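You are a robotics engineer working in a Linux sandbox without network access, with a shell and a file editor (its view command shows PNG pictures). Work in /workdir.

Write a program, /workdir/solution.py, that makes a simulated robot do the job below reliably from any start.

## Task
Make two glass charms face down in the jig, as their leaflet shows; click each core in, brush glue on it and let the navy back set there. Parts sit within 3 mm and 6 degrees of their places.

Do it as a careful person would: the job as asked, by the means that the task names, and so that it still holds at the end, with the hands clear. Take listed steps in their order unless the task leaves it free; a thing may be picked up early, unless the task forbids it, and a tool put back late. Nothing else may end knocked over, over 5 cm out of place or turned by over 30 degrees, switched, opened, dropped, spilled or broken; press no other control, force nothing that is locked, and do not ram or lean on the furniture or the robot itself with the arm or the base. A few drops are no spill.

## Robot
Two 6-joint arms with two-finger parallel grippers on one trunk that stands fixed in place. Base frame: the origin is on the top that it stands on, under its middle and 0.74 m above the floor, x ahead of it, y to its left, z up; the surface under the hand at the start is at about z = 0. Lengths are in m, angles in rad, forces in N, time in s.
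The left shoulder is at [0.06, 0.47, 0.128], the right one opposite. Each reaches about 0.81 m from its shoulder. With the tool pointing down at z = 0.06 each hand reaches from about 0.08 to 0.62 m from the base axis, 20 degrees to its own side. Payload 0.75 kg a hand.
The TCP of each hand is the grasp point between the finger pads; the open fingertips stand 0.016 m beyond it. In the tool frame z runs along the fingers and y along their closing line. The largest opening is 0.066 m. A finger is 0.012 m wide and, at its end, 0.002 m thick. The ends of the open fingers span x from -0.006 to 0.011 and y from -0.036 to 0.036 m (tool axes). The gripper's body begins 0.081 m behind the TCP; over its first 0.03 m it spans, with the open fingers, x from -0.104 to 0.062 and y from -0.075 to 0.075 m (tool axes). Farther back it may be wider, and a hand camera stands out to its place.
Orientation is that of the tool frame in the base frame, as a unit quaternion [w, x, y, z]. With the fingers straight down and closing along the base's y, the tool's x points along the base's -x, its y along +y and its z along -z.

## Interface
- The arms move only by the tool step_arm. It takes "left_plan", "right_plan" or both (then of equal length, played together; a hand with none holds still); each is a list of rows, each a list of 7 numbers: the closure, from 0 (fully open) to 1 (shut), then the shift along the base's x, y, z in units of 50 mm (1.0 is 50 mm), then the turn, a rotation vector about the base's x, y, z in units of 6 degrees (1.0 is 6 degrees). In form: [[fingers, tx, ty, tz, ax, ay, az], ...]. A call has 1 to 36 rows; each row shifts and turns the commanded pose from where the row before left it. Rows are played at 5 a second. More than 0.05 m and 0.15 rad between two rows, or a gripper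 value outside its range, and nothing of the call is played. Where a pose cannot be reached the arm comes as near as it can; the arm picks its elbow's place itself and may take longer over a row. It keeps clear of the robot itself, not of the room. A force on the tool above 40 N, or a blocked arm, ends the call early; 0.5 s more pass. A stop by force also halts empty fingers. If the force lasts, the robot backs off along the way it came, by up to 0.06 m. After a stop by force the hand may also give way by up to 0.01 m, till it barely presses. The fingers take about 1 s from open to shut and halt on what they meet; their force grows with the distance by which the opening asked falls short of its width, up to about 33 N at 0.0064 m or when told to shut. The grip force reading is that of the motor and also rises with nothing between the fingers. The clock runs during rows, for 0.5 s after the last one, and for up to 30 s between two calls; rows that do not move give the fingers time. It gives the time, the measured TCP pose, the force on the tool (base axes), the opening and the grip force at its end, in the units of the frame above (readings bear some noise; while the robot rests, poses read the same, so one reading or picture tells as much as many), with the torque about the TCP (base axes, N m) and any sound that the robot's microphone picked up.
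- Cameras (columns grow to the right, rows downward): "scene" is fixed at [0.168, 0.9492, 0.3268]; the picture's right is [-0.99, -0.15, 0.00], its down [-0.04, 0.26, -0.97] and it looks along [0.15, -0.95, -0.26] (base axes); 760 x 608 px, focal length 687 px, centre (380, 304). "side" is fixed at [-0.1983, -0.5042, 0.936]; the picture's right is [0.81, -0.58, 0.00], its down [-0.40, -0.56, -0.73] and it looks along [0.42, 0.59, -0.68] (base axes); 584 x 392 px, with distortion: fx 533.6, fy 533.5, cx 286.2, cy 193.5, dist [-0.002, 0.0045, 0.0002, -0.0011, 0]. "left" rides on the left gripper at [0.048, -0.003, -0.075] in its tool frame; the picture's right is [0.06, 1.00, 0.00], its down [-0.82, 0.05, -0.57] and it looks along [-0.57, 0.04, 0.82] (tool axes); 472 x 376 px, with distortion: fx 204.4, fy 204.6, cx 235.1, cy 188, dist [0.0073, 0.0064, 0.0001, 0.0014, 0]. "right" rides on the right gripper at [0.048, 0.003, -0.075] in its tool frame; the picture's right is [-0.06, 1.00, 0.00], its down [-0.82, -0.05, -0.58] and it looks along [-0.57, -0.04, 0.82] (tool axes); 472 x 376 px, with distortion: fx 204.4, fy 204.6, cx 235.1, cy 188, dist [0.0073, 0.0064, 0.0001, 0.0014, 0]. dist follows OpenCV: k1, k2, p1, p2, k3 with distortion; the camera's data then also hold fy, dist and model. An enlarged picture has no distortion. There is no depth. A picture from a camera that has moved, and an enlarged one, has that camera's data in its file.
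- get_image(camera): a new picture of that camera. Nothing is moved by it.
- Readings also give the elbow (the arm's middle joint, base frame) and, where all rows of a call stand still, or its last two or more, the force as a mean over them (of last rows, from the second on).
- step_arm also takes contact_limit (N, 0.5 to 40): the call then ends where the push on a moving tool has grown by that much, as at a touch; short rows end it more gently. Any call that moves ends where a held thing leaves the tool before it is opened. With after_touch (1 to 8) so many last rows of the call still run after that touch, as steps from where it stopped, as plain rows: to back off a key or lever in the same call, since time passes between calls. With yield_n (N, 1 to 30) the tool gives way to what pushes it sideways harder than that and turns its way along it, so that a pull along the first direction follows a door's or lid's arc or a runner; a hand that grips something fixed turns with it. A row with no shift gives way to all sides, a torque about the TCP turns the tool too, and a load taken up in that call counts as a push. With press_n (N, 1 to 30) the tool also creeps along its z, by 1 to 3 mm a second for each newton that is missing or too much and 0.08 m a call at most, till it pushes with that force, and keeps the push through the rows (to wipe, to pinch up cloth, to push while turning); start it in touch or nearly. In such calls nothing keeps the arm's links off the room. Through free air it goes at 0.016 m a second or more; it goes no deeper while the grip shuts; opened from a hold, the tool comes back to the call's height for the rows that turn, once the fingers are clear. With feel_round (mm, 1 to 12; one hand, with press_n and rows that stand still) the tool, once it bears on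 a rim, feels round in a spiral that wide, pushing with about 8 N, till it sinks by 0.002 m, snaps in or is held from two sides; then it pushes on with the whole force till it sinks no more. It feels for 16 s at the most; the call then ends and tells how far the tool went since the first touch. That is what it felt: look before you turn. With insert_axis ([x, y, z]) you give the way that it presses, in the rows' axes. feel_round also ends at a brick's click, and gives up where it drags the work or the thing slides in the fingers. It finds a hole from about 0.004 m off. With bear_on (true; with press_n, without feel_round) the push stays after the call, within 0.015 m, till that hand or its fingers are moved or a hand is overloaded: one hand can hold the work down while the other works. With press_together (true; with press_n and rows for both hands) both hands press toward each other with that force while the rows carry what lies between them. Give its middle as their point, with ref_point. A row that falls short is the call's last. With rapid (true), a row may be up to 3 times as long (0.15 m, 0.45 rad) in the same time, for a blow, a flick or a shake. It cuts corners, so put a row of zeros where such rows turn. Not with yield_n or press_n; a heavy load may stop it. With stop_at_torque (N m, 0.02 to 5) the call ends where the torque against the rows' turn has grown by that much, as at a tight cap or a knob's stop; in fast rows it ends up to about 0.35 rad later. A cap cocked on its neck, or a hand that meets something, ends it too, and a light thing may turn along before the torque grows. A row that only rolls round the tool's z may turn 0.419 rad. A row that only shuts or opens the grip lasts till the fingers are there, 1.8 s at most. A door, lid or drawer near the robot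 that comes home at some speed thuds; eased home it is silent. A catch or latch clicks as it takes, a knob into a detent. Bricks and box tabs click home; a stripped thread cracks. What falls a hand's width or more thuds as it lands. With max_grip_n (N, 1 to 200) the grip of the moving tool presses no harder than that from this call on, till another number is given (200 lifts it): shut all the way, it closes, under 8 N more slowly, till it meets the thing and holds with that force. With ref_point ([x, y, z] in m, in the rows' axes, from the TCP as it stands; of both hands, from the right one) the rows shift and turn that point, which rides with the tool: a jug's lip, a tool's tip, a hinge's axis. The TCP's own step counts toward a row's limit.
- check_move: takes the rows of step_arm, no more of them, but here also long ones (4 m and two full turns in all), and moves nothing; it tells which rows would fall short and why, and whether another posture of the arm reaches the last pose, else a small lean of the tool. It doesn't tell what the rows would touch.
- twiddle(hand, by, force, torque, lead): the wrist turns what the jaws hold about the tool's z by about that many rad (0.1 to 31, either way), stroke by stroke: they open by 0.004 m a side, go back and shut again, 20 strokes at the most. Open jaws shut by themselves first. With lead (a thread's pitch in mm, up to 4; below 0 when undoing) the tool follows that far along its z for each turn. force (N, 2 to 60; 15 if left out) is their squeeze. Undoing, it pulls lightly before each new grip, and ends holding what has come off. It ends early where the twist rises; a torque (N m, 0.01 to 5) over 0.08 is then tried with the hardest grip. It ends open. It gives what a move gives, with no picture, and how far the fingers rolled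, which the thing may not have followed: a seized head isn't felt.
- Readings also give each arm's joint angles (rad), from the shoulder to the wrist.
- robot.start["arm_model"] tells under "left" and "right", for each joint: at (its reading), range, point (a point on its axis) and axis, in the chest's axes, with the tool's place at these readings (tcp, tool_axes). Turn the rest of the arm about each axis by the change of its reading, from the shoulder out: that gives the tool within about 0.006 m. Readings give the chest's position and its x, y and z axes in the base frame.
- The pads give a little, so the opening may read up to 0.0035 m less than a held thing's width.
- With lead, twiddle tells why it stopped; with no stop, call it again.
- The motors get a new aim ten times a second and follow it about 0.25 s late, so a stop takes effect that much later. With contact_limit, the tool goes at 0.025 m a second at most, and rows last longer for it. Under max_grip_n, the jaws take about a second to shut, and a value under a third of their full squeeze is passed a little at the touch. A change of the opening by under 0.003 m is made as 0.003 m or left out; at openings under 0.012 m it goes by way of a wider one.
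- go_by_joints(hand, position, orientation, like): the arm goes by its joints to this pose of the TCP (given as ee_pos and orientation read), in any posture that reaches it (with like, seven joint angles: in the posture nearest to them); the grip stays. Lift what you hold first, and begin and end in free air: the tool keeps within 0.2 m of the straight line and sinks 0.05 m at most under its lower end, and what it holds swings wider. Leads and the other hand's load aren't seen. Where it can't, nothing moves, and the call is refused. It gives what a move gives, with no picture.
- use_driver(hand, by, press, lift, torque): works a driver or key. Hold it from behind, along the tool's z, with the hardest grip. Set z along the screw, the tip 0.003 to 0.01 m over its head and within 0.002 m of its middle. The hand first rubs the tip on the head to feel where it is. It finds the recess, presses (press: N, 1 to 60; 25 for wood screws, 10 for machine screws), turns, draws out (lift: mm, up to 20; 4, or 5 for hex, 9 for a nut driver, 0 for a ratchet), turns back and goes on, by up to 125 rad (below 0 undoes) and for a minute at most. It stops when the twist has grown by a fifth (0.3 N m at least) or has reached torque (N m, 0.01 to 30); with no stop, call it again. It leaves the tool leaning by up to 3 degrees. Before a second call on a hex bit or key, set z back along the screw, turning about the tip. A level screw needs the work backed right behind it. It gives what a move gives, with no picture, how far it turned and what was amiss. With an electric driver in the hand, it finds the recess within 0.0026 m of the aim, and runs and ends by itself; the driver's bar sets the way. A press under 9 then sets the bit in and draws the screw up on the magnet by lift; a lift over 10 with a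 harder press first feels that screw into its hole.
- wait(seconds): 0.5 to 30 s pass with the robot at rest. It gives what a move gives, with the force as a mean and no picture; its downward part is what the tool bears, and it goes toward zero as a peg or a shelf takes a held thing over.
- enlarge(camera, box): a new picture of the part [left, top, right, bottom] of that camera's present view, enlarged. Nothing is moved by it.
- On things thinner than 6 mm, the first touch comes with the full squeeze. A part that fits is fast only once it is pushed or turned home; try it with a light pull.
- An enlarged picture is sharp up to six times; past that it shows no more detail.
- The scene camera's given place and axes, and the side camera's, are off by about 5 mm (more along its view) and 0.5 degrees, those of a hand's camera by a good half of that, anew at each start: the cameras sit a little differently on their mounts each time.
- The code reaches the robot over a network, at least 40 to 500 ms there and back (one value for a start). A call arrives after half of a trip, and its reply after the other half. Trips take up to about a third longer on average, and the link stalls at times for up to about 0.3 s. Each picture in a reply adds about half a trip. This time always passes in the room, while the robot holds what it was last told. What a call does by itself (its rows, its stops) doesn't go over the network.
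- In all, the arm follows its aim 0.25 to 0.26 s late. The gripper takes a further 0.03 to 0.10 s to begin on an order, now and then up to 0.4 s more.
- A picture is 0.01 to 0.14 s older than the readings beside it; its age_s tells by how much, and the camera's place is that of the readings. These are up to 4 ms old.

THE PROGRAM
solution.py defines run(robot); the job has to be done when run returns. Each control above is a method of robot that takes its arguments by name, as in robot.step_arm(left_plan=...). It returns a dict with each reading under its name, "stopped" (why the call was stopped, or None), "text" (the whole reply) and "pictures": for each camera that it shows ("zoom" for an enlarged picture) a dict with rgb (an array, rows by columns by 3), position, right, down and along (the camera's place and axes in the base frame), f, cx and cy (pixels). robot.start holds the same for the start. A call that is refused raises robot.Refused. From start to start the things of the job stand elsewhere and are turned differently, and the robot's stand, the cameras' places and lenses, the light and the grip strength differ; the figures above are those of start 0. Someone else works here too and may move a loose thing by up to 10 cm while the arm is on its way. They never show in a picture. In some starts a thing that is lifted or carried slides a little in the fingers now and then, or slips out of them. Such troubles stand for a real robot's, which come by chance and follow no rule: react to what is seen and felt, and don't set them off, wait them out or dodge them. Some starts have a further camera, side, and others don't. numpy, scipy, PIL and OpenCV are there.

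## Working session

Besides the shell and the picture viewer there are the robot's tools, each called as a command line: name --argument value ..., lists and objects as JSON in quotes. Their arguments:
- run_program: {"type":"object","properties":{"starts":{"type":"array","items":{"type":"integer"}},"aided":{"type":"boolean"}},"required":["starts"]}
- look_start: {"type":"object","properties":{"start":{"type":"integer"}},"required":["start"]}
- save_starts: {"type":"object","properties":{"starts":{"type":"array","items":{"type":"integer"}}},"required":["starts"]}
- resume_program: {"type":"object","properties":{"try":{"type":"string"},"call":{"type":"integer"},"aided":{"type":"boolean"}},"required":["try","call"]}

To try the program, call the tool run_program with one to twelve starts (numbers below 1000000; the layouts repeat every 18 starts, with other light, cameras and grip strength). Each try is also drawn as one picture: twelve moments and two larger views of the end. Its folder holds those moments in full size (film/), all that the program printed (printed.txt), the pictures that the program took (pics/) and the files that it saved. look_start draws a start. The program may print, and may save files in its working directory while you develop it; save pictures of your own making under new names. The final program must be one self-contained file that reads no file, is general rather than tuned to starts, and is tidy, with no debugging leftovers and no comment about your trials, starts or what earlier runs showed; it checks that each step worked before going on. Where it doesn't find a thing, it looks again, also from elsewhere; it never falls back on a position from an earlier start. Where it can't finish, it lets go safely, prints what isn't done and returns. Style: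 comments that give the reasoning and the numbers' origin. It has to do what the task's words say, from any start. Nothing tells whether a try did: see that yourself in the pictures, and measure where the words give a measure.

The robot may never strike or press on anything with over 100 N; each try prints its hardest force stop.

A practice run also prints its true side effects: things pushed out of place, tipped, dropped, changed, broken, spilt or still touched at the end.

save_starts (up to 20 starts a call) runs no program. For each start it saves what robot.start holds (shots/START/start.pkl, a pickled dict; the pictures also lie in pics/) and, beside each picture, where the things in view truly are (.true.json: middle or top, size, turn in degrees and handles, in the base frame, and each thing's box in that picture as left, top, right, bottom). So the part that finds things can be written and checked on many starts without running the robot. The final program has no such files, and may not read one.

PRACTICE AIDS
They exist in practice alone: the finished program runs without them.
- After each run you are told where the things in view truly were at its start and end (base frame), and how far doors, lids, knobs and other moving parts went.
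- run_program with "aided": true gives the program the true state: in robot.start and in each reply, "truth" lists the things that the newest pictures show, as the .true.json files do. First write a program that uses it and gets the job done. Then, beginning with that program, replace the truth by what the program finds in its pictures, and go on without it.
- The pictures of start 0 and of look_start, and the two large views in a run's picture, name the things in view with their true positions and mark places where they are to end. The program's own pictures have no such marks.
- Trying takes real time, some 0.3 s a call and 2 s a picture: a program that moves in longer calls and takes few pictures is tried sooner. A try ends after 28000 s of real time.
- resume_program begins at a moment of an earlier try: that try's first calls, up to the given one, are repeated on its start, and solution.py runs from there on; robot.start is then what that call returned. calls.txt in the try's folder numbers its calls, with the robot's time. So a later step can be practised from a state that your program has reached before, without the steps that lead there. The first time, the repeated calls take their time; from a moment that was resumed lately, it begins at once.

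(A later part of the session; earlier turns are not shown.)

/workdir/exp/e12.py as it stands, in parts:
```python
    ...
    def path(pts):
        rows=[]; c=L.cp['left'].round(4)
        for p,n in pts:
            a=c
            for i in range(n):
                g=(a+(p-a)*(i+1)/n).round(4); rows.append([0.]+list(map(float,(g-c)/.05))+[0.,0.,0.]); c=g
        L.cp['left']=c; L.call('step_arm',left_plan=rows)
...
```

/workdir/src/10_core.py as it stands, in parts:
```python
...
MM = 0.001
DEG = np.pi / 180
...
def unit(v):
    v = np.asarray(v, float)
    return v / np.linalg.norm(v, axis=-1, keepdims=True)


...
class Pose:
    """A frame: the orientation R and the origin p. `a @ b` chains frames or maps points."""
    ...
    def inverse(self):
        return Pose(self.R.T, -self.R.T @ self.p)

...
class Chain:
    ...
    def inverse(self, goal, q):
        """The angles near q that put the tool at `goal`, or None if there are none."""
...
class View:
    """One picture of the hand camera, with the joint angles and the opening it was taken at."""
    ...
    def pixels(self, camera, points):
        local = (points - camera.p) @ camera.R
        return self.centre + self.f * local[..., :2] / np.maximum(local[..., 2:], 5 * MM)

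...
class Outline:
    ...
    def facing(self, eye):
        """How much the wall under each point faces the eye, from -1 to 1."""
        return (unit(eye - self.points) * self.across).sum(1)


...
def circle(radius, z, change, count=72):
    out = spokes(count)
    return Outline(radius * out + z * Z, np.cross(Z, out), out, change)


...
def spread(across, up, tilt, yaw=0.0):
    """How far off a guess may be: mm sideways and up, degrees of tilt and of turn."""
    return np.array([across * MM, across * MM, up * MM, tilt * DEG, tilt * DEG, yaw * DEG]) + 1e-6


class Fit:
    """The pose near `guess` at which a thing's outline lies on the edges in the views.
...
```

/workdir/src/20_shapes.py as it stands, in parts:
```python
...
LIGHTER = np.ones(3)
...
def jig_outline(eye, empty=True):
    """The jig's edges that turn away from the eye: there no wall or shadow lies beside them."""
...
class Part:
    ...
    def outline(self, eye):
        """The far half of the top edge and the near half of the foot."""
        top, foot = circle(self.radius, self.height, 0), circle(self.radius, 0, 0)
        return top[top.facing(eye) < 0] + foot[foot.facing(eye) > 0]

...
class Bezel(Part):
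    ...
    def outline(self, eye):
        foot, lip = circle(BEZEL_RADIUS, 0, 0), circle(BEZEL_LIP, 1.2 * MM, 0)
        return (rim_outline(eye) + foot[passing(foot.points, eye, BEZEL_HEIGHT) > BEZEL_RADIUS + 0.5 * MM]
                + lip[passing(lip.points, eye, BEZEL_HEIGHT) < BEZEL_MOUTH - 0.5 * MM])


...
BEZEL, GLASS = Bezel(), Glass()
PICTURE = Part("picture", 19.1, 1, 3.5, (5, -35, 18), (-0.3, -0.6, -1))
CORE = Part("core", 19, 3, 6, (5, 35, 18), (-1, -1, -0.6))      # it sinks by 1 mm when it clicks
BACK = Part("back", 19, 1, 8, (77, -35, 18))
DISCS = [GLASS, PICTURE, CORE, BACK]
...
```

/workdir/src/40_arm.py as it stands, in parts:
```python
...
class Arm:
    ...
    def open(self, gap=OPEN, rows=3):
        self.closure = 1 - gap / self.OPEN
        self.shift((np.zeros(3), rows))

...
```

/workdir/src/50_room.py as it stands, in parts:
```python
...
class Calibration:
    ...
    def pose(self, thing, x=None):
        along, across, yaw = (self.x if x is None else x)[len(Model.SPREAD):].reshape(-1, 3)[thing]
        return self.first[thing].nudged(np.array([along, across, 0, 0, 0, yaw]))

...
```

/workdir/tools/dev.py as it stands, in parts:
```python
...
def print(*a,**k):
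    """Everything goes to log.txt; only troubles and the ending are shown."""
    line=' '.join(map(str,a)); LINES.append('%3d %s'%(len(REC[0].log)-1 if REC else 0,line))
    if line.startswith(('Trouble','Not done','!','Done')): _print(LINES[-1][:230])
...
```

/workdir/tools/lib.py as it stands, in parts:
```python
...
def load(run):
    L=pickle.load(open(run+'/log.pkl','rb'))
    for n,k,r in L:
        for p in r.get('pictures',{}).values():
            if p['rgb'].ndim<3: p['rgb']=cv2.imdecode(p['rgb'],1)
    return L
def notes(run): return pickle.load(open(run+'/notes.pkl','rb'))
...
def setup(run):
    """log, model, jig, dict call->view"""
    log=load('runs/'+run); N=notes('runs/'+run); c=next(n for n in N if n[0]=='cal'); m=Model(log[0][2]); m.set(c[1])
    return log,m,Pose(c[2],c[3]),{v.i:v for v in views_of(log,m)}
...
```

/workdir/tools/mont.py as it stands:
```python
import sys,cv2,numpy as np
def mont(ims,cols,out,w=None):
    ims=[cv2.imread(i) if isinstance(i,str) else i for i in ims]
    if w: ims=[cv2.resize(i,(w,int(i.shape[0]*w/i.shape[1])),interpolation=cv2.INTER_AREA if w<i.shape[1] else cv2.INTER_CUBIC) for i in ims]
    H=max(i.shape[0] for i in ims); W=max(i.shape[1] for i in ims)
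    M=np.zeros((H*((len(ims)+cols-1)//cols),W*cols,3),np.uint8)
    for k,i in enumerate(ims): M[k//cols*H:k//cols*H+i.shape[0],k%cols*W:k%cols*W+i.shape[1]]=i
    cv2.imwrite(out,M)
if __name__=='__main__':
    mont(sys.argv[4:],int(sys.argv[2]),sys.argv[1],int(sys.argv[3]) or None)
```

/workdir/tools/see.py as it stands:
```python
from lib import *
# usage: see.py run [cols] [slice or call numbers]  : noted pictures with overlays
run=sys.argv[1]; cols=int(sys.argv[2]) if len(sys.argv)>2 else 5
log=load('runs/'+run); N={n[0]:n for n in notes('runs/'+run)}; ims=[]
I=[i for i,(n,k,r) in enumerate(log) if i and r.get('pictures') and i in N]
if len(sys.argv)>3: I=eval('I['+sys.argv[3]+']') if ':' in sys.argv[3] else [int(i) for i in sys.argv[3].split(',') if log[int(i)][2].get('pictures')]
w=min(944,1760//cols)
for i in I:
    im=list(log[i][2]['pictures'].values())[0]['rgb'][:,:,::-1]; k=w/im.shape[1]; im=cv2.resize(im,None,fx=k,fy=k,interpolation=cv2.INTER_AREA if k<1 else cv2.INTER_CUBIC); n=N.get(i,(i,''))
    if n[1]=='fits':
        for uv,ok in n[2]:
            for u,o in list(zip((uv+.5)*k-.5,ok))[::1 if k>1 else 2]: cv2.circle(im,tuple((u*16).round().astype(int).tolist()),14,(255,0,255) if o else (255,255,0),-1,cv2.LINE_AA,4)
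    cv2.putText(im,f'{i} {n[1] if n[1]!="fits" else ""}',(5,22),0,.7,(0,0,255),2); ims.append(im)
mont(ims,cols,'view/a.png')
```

View /workdir/view/a.png

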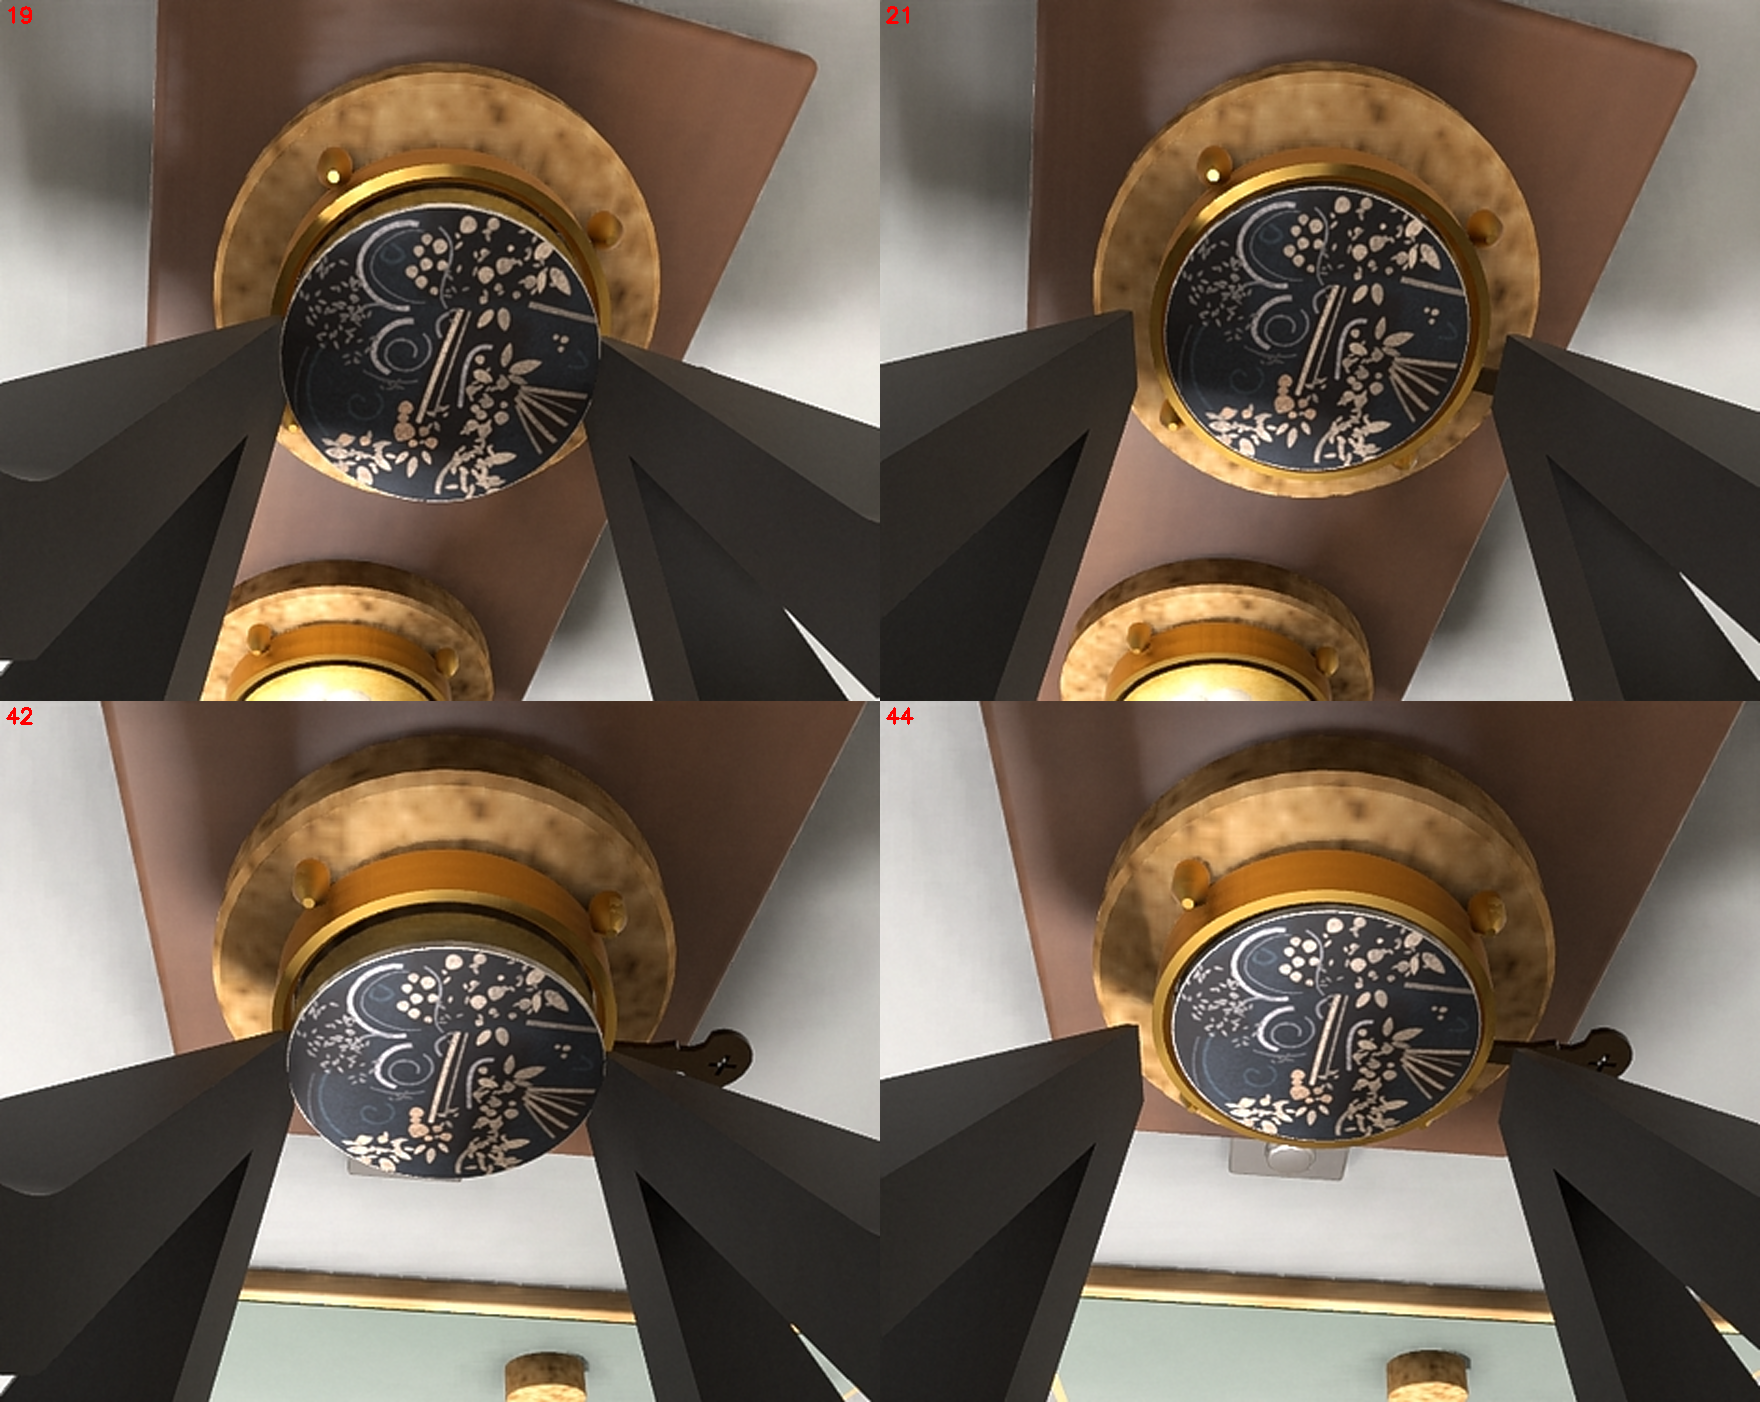

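```bash
cd /workdir && ls runs | awk -F_ '{print $1}' | uniq -c | tr '\n' ' '; python - <<'EOF'
import sys; sys.path.insert(0,'tools')
from lib import *
log=load('runs/047_start12')
for t in log[364][2]['truth']: print(t)
EOF
```

```text
      1 002       2 003       1 004       1 005       1 006       1 007       4 008       2 009       1 010       2 011       1 012       2 013       2 014       2 015       2 016       2 017       2 018       1 019       2 020       1 021       1 022       1 023       1 024       1 025       1 026       1 027       1 028       2 029       6 030       6 031       8 032       1 033       1 034       1 035       1 036       1 037       1 038       1 039       1 040       1 041       1 042       1 043       1 044       1 045       1 046       8 047       1 048 {'name': 'brass bezel', 'centre': [0.294, 0.2, 0.024], 'size': [0.043, 0.062, 0.008], 'yaw': -93.0, 'tilt': 0, 'foot_top_z': [0.02, 0.028]}
{'name': 'glass cabochon', 'centre': [0.285, 0.201, 0.02], 'size': [0.038, 0.038, 0.007], 'yaw': -92.0, 'tilt': 0, 'foot_top_z': [0.016, 0.023]}
{'name': 'picture disc', 'centre': [0.284, 0.201, 0.024], 'size': [0.038, 0.038, 0.001], 'yaw': -92.0, 'tilt': 0, 'foot_top_z': [0.023, 0.024]}
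{'name': 'navy card back', 'centre': [0.284, 0.202, 0.028], 'size': [0.038, 0.038, 0.001], 'yaw': -90.0, 'tilt': 0, 'foot_top_z': [0.028, 0.029]}
{'name': 'brass bezel', 'centre': [0.294, 0.121, 0.024], 'size': [0.043, 0.062, 0.008], 'yaw': -90.0, 'tilt': 0, 'foot_top_z': [0.02, 0.028]}
{'name': 'glass cabochon', 'centre': [0.285, 0.121, 0.02], 'size': [0.038, 0.038, 0.007], 'yaw': -90.0, 'tilt': 0, 'foot_top_z': [0.016, 0.023]}
{'name': 'picture disc', 'centre': [0.285, 0.121, 0.024], 'size': [0.038, 0.038, 0.001], 'yaw': -83.0, 'tilt': 0, 'foot_top_z': [0.023, 0.024]}
{'name': 'navy card back', 'centre': [0.286, 0.09, 0.064], 'size': [0.038, 0.038, 0.001], 'yaw': -90.0, 'tilt': 1, 'foot_top_z': [0.063, 0.065]}
{'name': 'inked core', 'centre': [0.285, 0.201, 0.026], 'size': [0.038, 0.038, 0.003], 'yaw': -92.0, 'tilt': 0, 'foot_top_z': [0.025, 0.028]}
{'name': 'inked core', 'centre': [0.285, 0.121, 0.026], 'size': [0.038, 0.038, 0.003], 'yaw': -89.0, 'tilt': 0, 'foot_top_z': [0.025, 0.028]}
{'name': 'right layer board', 'centre': [0.328, -0.057, 0.022], 'size': [0.14, 0.215, 0.044], 'yaw': -90.0, 'tilt': 0, 'foot_top_z': [0.0, 0.044]}
{'name': 'album page', 'centre': [0.375, -0.463, 0.017], 'size': [0.058, 0.1, 0.002], 'yaw': -90.0, 'tilt': 0, 'foot_top_z': [0.016, 0.019]}
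{'name': 'album page', 'centre': [0.375, -0.551, 0.017], 'size': [0.058, 0.1, 0.002], 'yaw': -90.0, 'tilt': 0, 'foot_top_z': [0.016, 0.019]}
{'name': 'album front cover', 'centre': [0.375, -0.375, 0.018], 'size': [0.058, 0.1, 0.003], 'yaw': -90.0, 'tilt': 0, 'foot_top_z': [0.016, 0.019]}
{'name': 'brush glue', 'centre': [0.398, -0.093, 0.068], 'size': [0.016, 0.016, 0.108], 'yaw': -88.0, 'tilt': 0, 'foot_top_z': [0.014, 0.122]}
{'name': 'album leaflet', 'centre': [0.559, -0.375, 0.133], 'size': [0.42, 0.193, 0.265], 'yaw': -90.0, 'tilt': 0, 'foot_top_z': [0.0, 0.265]}
```

```bash
cd /workdir && cat > tools/t35.py <<'EOF'
# held-disc fits against the truth, relative to the jig in the same picture
from lib import *
import json
NAME={'glass':GLASS,'pictu':PICTURE,'inked':CORE,'navy ':BACK}
S=[]
for run in sorted(glob.glob('runs/03[012]_*')+glob.glob('runs/047_*')+glob.glob('runs/05*')):
    run=run[5:]
    try: log,m,jig,V=setup(run)
    except Exception as e: continue
    if 'truth' not in log[0][2]: continue
    tj=np.array([.285 if jig.p[0]<.31 else .335,.16,0])
    for n in notes('runs/'+run):
        if isinstance(n[1],str) and n[1]=='held':
            i=n[0]; T=[t for t in log[i][2].get('truth',[]) if t['centre'][2]>.05 and t['name'][:5] in NAME]
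            if len(T)!=1 or T[0]['tilt']>4: continue
            part=NAME[T[0]['name'][:5]]; v=V[i]
            c=np.array(T[0]['centre']); c[2]+={GLASS:1.5*MM}.get(part,-part.height/2)
            j=Fit([v],lambda e:jig_outline(e,False),jig,spread(.8,.6,0))
            if j.support<.6: continue
            g=j.pose@(c-tj)
            S.append((run,i,part.name,v,g))
import pickle
pickle.dump([(a,b,c,{k:x for k,x in v.__dict__.items() if k not in('model','raw')},v.model.camera(v.q).R,v.model.camera(v.q).p,v.hand.R,v.hand.p,v.model.mount.R,v.model.mount.p,g) for a,b,c,v,g in S],open('/tmp/held.pkl','wb'))
print(len(S))
EOF
python tools/t35.py; cat > tools/t36.py <<'EOF'
from lib import *
parts={p.name:p for p in DISCS}
class M:
    def __init__(s,c,h,m): s.c,s.h,s.mount=c,h,m
    def camera(s,q): return s.c
    def hand(s,q): return s.h
D=[]
for run,i,name,d,cR,cp,hR,hp,mR,mp,g in pickle.load(open('/tmp/held.pkl','rb')):
    v=View.__new__(View); v.__dict__.update(d); v.model=M(Pose(cR,cp),Pose(hR,hp),Pose(mR,mp)); D.append((run,i,parts[name],v,g))
def evaluate(outline=lambda p:p.outline,which=DISCS):
    for part in which:
        E=[]
        for run,i,p,v,g in D:
            if p is not part: continue
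            h=v.hand; ahead=unit(h.R[:,0]*[-1,-1,0]); B=np.stack([ahead,np.cross(Z,ahead),Z])
            l=h.inverse()@g; l[1]=0
            f=Fit([v],outline(part),Pose(p=h@l),np.array([1.2*MM,.15*MM,.84*MM,.3*DEG,2*DEG,1e-6]),h.R,part.contrast)
            E.append([*(B@(f.pose.p-g)*1e3),f.support])
        E=np.array(E); print(part.name,len(E),'mean',E.mean(0),'median',np.median(E,0),'std',E.std(0))
if __name__=='__main__': evaluate()
EOF
python tools/t36.py
```

```text
98
glass 28 mean [ 0.23 -2.77 -0.96  0.81] median [ 0.46 -0.22 -1.06  0.86] std [0.54 9.41 0.54 0.16]
picture 24 mean [ 0.25 -3.   -0.35  0.87] median [ 0.29 -0.08 -0.3   0.91] std [ 0.53 10.03  0.3   0.18]
core 24 mean [ 0.21 -3.47 -0.1   0.9 ] median [ 0.34 -0.03 -0.11  0.97] std [ 0.86 11.29  0.37  0.2 ]
back 22 mean [ 0.48 -2.8  -0.71  0.85] median [ 0.71 -0.04 -0.75  0.9 ] std [0.88 9.16 0.37 0.18]
```

```bash
cd /workdir && cat > /tmp/t.py <<'EOF'
import sys; sys.path.insert(0,'/workdir/tools')
from t36 import *
D[:]=[d for d in D if abs((d[3].hand.inverse()@d[4])[1])<2.5*MM]
def mk(r,ring=None,toponly=False,ch=0):
    def f(part):
        def o(eye):
            top,foot=circle(r*MM,part.height,ch),circle(r*MM,0,0)
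            out=top if toponly else top[top.facing(eye)<0]+foot[foot.facing(eye)>0]
            return out+circle(ring*MM,part.height,0) if ring else out
        return o
    return f
for r,ring in ((19.2,18.1),(19,18.1),(19,17.9),(19,None),(19,17.8)): print(r,ring,end=' '); evaluate(mk(r,ring),[GLASS])
for p in (PICTURE,CORE,BACK):
    for r,t,ch in ((19,False,0),(19,True,0),(18.9,False,0))+(((18.85,True,LIGHTER),(19,True,LIGHTER)) if p is BACK else ()): print(r,t,ch,end=' '); evaluate(mk(r,None,t,ch),[p])
EOF
python /tmp/t.py
```

```text
19.2 18.1 glass 26 mean [ 0.34 -0.17 -0.98  0.85] median [ 0.48 -0.22 -1.06  0.86] std [0.37 0.25 0.51 0.08]
19 18.1 glass 26 mean [-0.02 -0.16 -0.45  0.82] median [ 0.1  -0.22 -0.52  0.81] std [0.39 0.25 0.46 0.05]
19 17.9 glass 26 mean [-0.09 -0.2  -0.31  0.85] median [ 0.08 -0.25 -0.32  0.85] std [0.38 0.25 0.38 0.06]
19 None glass 26 mean [ 0.27 -0.16 -0.8   0.86] median [ 0.26 -0.19 -0.77  0.87] std [0.73 0.3  0.64 0.07]
19 17.8 glass 26 mean [-0.07 -0.22 -0.26  0.82] median [-0.04 -0.27 -0.29  0.82] std [0.49 0.26 0.4  0.1 ]
19 False 0 picture 22 mean [-0.02  0.01 -0.02  0.92] median [ 0.05 -0.03 -0.04  0.91] std [0.52 0.31 0.32 0.04]
19 True 0 picture 22 mean [-0.29 -0.01 -0.09  0.92] median [-0.39 -0.06 -0.08  0.91] std [0.44 0.31 0.29 0.05]
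18.9 False 0 picture 22 mean [-0.26  0.    0.3   0.93] median [-0.2  -0.05  0.3   0.92] std [0.5  0.31 0.37 0.04]
19 False 0 core 22 mean [ 0.39 -0.07 -0.08  0.96] median [ 0.52 -0.   -0.11  0.98] std [0.54 0.31 0.3  0.03]
19 True 0 core 22 mean [-0.46 -0.1  -0.02  0.97] median [-0.34 -0.04 -0.05  0.97] std [0.5  0.32 0.35 0.03]
18.9 False 0 core 22 mean [ 0.11 -0.08  0.24  0.96] median [ 0.2  -0.01  0.26  0.98] std [0.5  0.31 0.35 0.03]
19 False 0 back 20 mean [ 0.71 -0.01 -0.68  0.9 ] median [ 0.75  0.   -0.63  0.9 ] std [0.4  0.28 0.37 0.09]
19 True 0 back 20 mean [ 0.45 -0.02 -0.72  0.91] median [ 0.47 -0.   -0.73  0.91] std [0.29 0.29 0.35 0.08]
18.9 False 0 back 20 mean [ 0.51 -0.03 -0.38  0.91] median [ 0.55 -0.01 -0.36  0.92] std [0.36 0.29 0.32 0.08]
18.85 True [1. 1. 1.] back 20 mean [ 0.19 -0.04 -0.39  0.92] median [ 0.23  0.   -0.42  0.94] std [0.27 0.3  0.27 0.08]
19 True [1. 1. 1.] back 20 mean [ 0.56 -0.01 -0.85  0.92] median [ 0.57  0.02 -0.82  0.94] std [0.29 0.29 0.33 0.08]
```

```bash
cd /workdir && cat > /tmp/t.py <<'EOF'
import sys; sys.path.insert(0,'/workdir/tools')
from t36 import *
D[:]=[d for d in D if abs((d[3].hand.inverse()@d[4])[1])<2.5*MM]
def mk(r,ring=None,ch=0,rf=None):
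    def f(part):
        def o(eye):
            top,foot=circle(r*MM,part.height,ch),circle((rf or r)*MM,0,0)
            out=top+foot[foot.facing(eye)>0] if rf!=0 else top
            return out+circle(ring*MM,part.height,0) if ring else out
        return o
    return f
for r,ring in ((19,17.9),(18.9,17.9)): print(r,ring,end=' '); evaluate(mk(r,ring),[GLASS])
evaluate(mk(19),[PICTURE,CORE]); evaluate(mk(18.9),[CORE])
evaluate(mk(18.7,None,LIGHTER,0),[BACK]); evaluate(mk(18.7,None,LIGHTER,19),[BACK])
EOF
python /tmp/t.py; ls tools/t3[0-3].py; cat tools/t33.py | cut -c1-260; cat tools/t32.py | cut -c1-260
```

```text
19 17.9 glass 26 mean [-0.1  -0.17 -0.27  0.79] median [ 0.03 -0.24 -0.26  0.78] std [0.39 0.24 0.41 0.05]
18.9 17.9 glass 26 mean [-0.3  -0.15 -0.    0.77] median [-0.18 -0.24  0.03  0.77] std [0.39 0.26 0.48 0.06]
picture 22 mean [-0.09  0.   -0.17  0.89] median [-0.08 -0.04 -0.12  0.94] std [0.46 0.31 0.28 0.09]
core 22 mean [ 0.49 -0.07 -0.17  0.95] median [ 0.42  0.   -0.13  0.95] std [0.71 0.31 0.47 0.02]
core 22 mean [ 0.21 -0.08  0.14  0.95] median [ 0.12 -0.    0.19  0.95] std [0.66 0.31 0.54 0.03]
back 20 mean [-0.19 -0.06  0.08  0.92] median [-0.16 -0.02  0.01  0.93] std [0.28 0.3  0.27 0.07]
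back 20 mean [-0.06 -0.04 -0.04  0.83] median [-0.04  0.   -0.08  0.83] std [0.26 0.29 0.27 0.08]
tools/t30.py
tools/t31.py
tools/t32.py
tools/t33.py
from lib import *
import time
J,log,V=job_of('032_start7',70)
J.lying[BEZEL,-1]=flat(.2855,-.04095,.008,138*DEG); t=time.time()
old=Job.fingertip_pose
def fp(s,*a): r=old(s,*a); print('way',(a[0][-1]-a[0][0])*1e3,r is not None); return r
Job.fingertip_pose=fp
try: J.pull_clear(-1)
except AssertionError as e: print('ok',time.time()-t)
from lib import *
def dbg(self,goal):
    arm, obstacles = self.arm, self.obstacles()
    points = np.vstack([finger_points(arm.gap), BODY_POINTS]); start=arm.hand
    print('start',start.p*1e3,arm.q,'goal',goal.p*1e3,arm.angles(goal))
    for height in (0.06, 0.09, 0.13, 0.17, 0.21, 0.26):
        up = [self.raised(start, z) for z in np.arange(height, start.p[2], -0.04)[::-1]]
        down = [self.raised(goal, z) for z in [*np.arange(height, goal.p[2], -0.04), 0]]
        across = np.linspace(([arm.q] + up)[-1], down[0], 25)
        room = np.array([[o.distance(arm.model.hand(q) @ points).min() for o in obstacles] for q in across]); k=room.min(1).argmin()
        print(height,'room %.0f .. %.0f at %d .. %.0f'%(room[0].min()*1e3,room.min()*1e3,k,room[-1].min()*1e3),'obst',room[k].argmin(),type(obstacles[room[k].argmin()]).__name__,down[0])
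    raise Lost()
Bench.go=dbg
for run,key in (('032_start10',(BEZEL,1)),('032_start12',(BEZEL,-1)),('032_start1',(BEZEL,-1))):
    J,log,V=job_of(run,1000); J.arm.closure=0; J.arm.gap=.066
    try: J.fetch(*key)
    except Lost: pass
    except Exception as e: print(repr(e))
```

```bash
cd /workdir && cat > /tmp/t.py <<'EOF'
import sys; sys.path.insert(0,'/workdir/tools')
from t36 import *
D[:]=[d for d in D if abs((d[3].hand.inverse()@d[4])[1])<2.5*MM]
ims=[]
for part in (PICTURE,CORE):
  for run,i,p,v,g in [d for d in D if d[2] is part][::3][:8]:
    uv=v.pixels(v.camera,g); x,y=int(uv[0]),int(uv[1]); im=cv2.copyMakeBorder(v.rgb.astype(np.uint8)[:,:,::-1],120,120,120,120,0)[y:y+240,x:x+240]
    ims.append(cv2.resize(im,None,fx=1.8,fy=1.8))
mont(ims,4,'view/a.png')
def mk(r,ch,parts):
    def f(part):
        def o(eye):
            top,foot=circle(r*MM,part.height,ch),circle(r*MM,0,ch); L=[]
            if 'f' in parts: L.append(top[top.facing(eye)<0])
            if 'n' in parts: L.append(top[top.facing(eye)>0])
            if 'b' in parts: L.append(foot[foot.facing(eye)>0])
            return sum(L[1:],L[0])
        return o
    return f
for pp in ('fb','fn'): print(pp); evaluate(mk(19,-LIGHTER,pp),[PICTURE,CORE])
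EOF
python /tmp/t.py
```

```text
fb
picture 22 mean [-0.11 -0.03  0.11  0.63] median [-0.13 -0.09  0.08  0.64] std [0.51 0.3  0.31 0.08]
core 22 mean [ 1.11 -0.14 -0.96  0.64] median [ 0.94 -0.08 -0.97  0.66] std [0.89 0.35 1.32 0.12]
fn
picture 22 mean [-0.33 -0.04 -0.01  0.64] median [-0.43 -0.09 -0.05  0.64] std [0.45 0.29 0.35 0.08]
core 22 mean [ 0.08 -0.13 -1.13  0.67] median [ 0.08 -0.12 -1.1   0.69] std [0.49 0.33 0.64 0.09]
```

View /workdir/view/a.png

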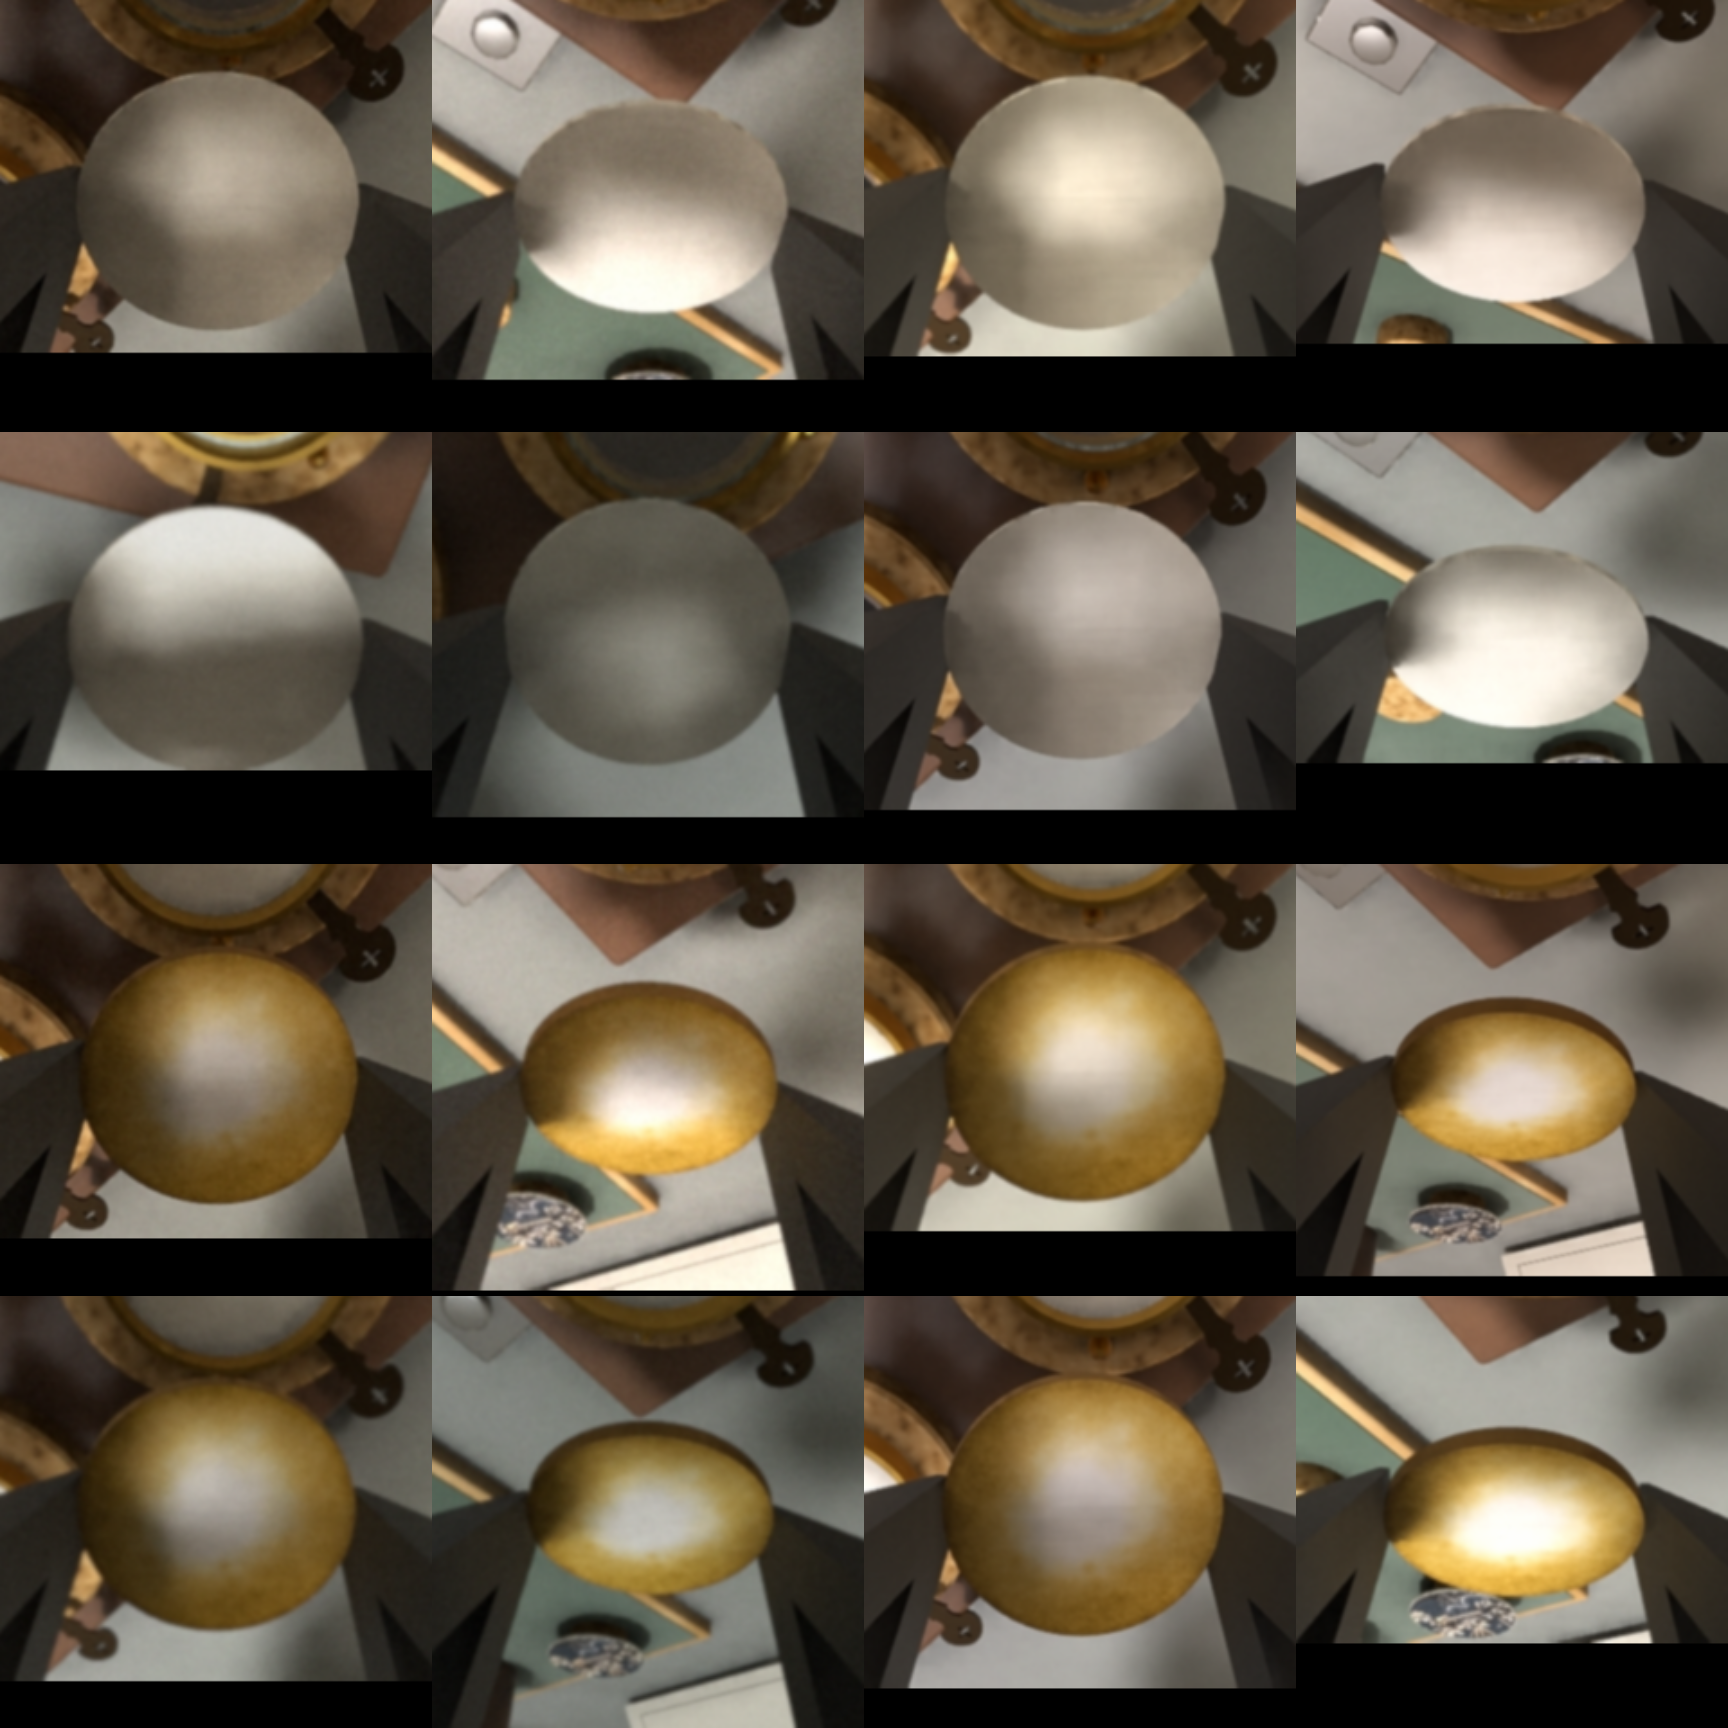

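```bash
cd /workdir && python tools/see.py 047_start16 3 42,72,75,85,86 && cp view/a.png view/b.png && python tools/see.py 047_start6 3 68,70,2 && python - <<'EOF'
import cv2,numpy as np
a,b=cv2.imread('view/a.png'),cv2.imread('view/b.png'); cv2.imwrite('view/a.png',np.vstack([b,a]))
EOF
```

```text
(no output)
```

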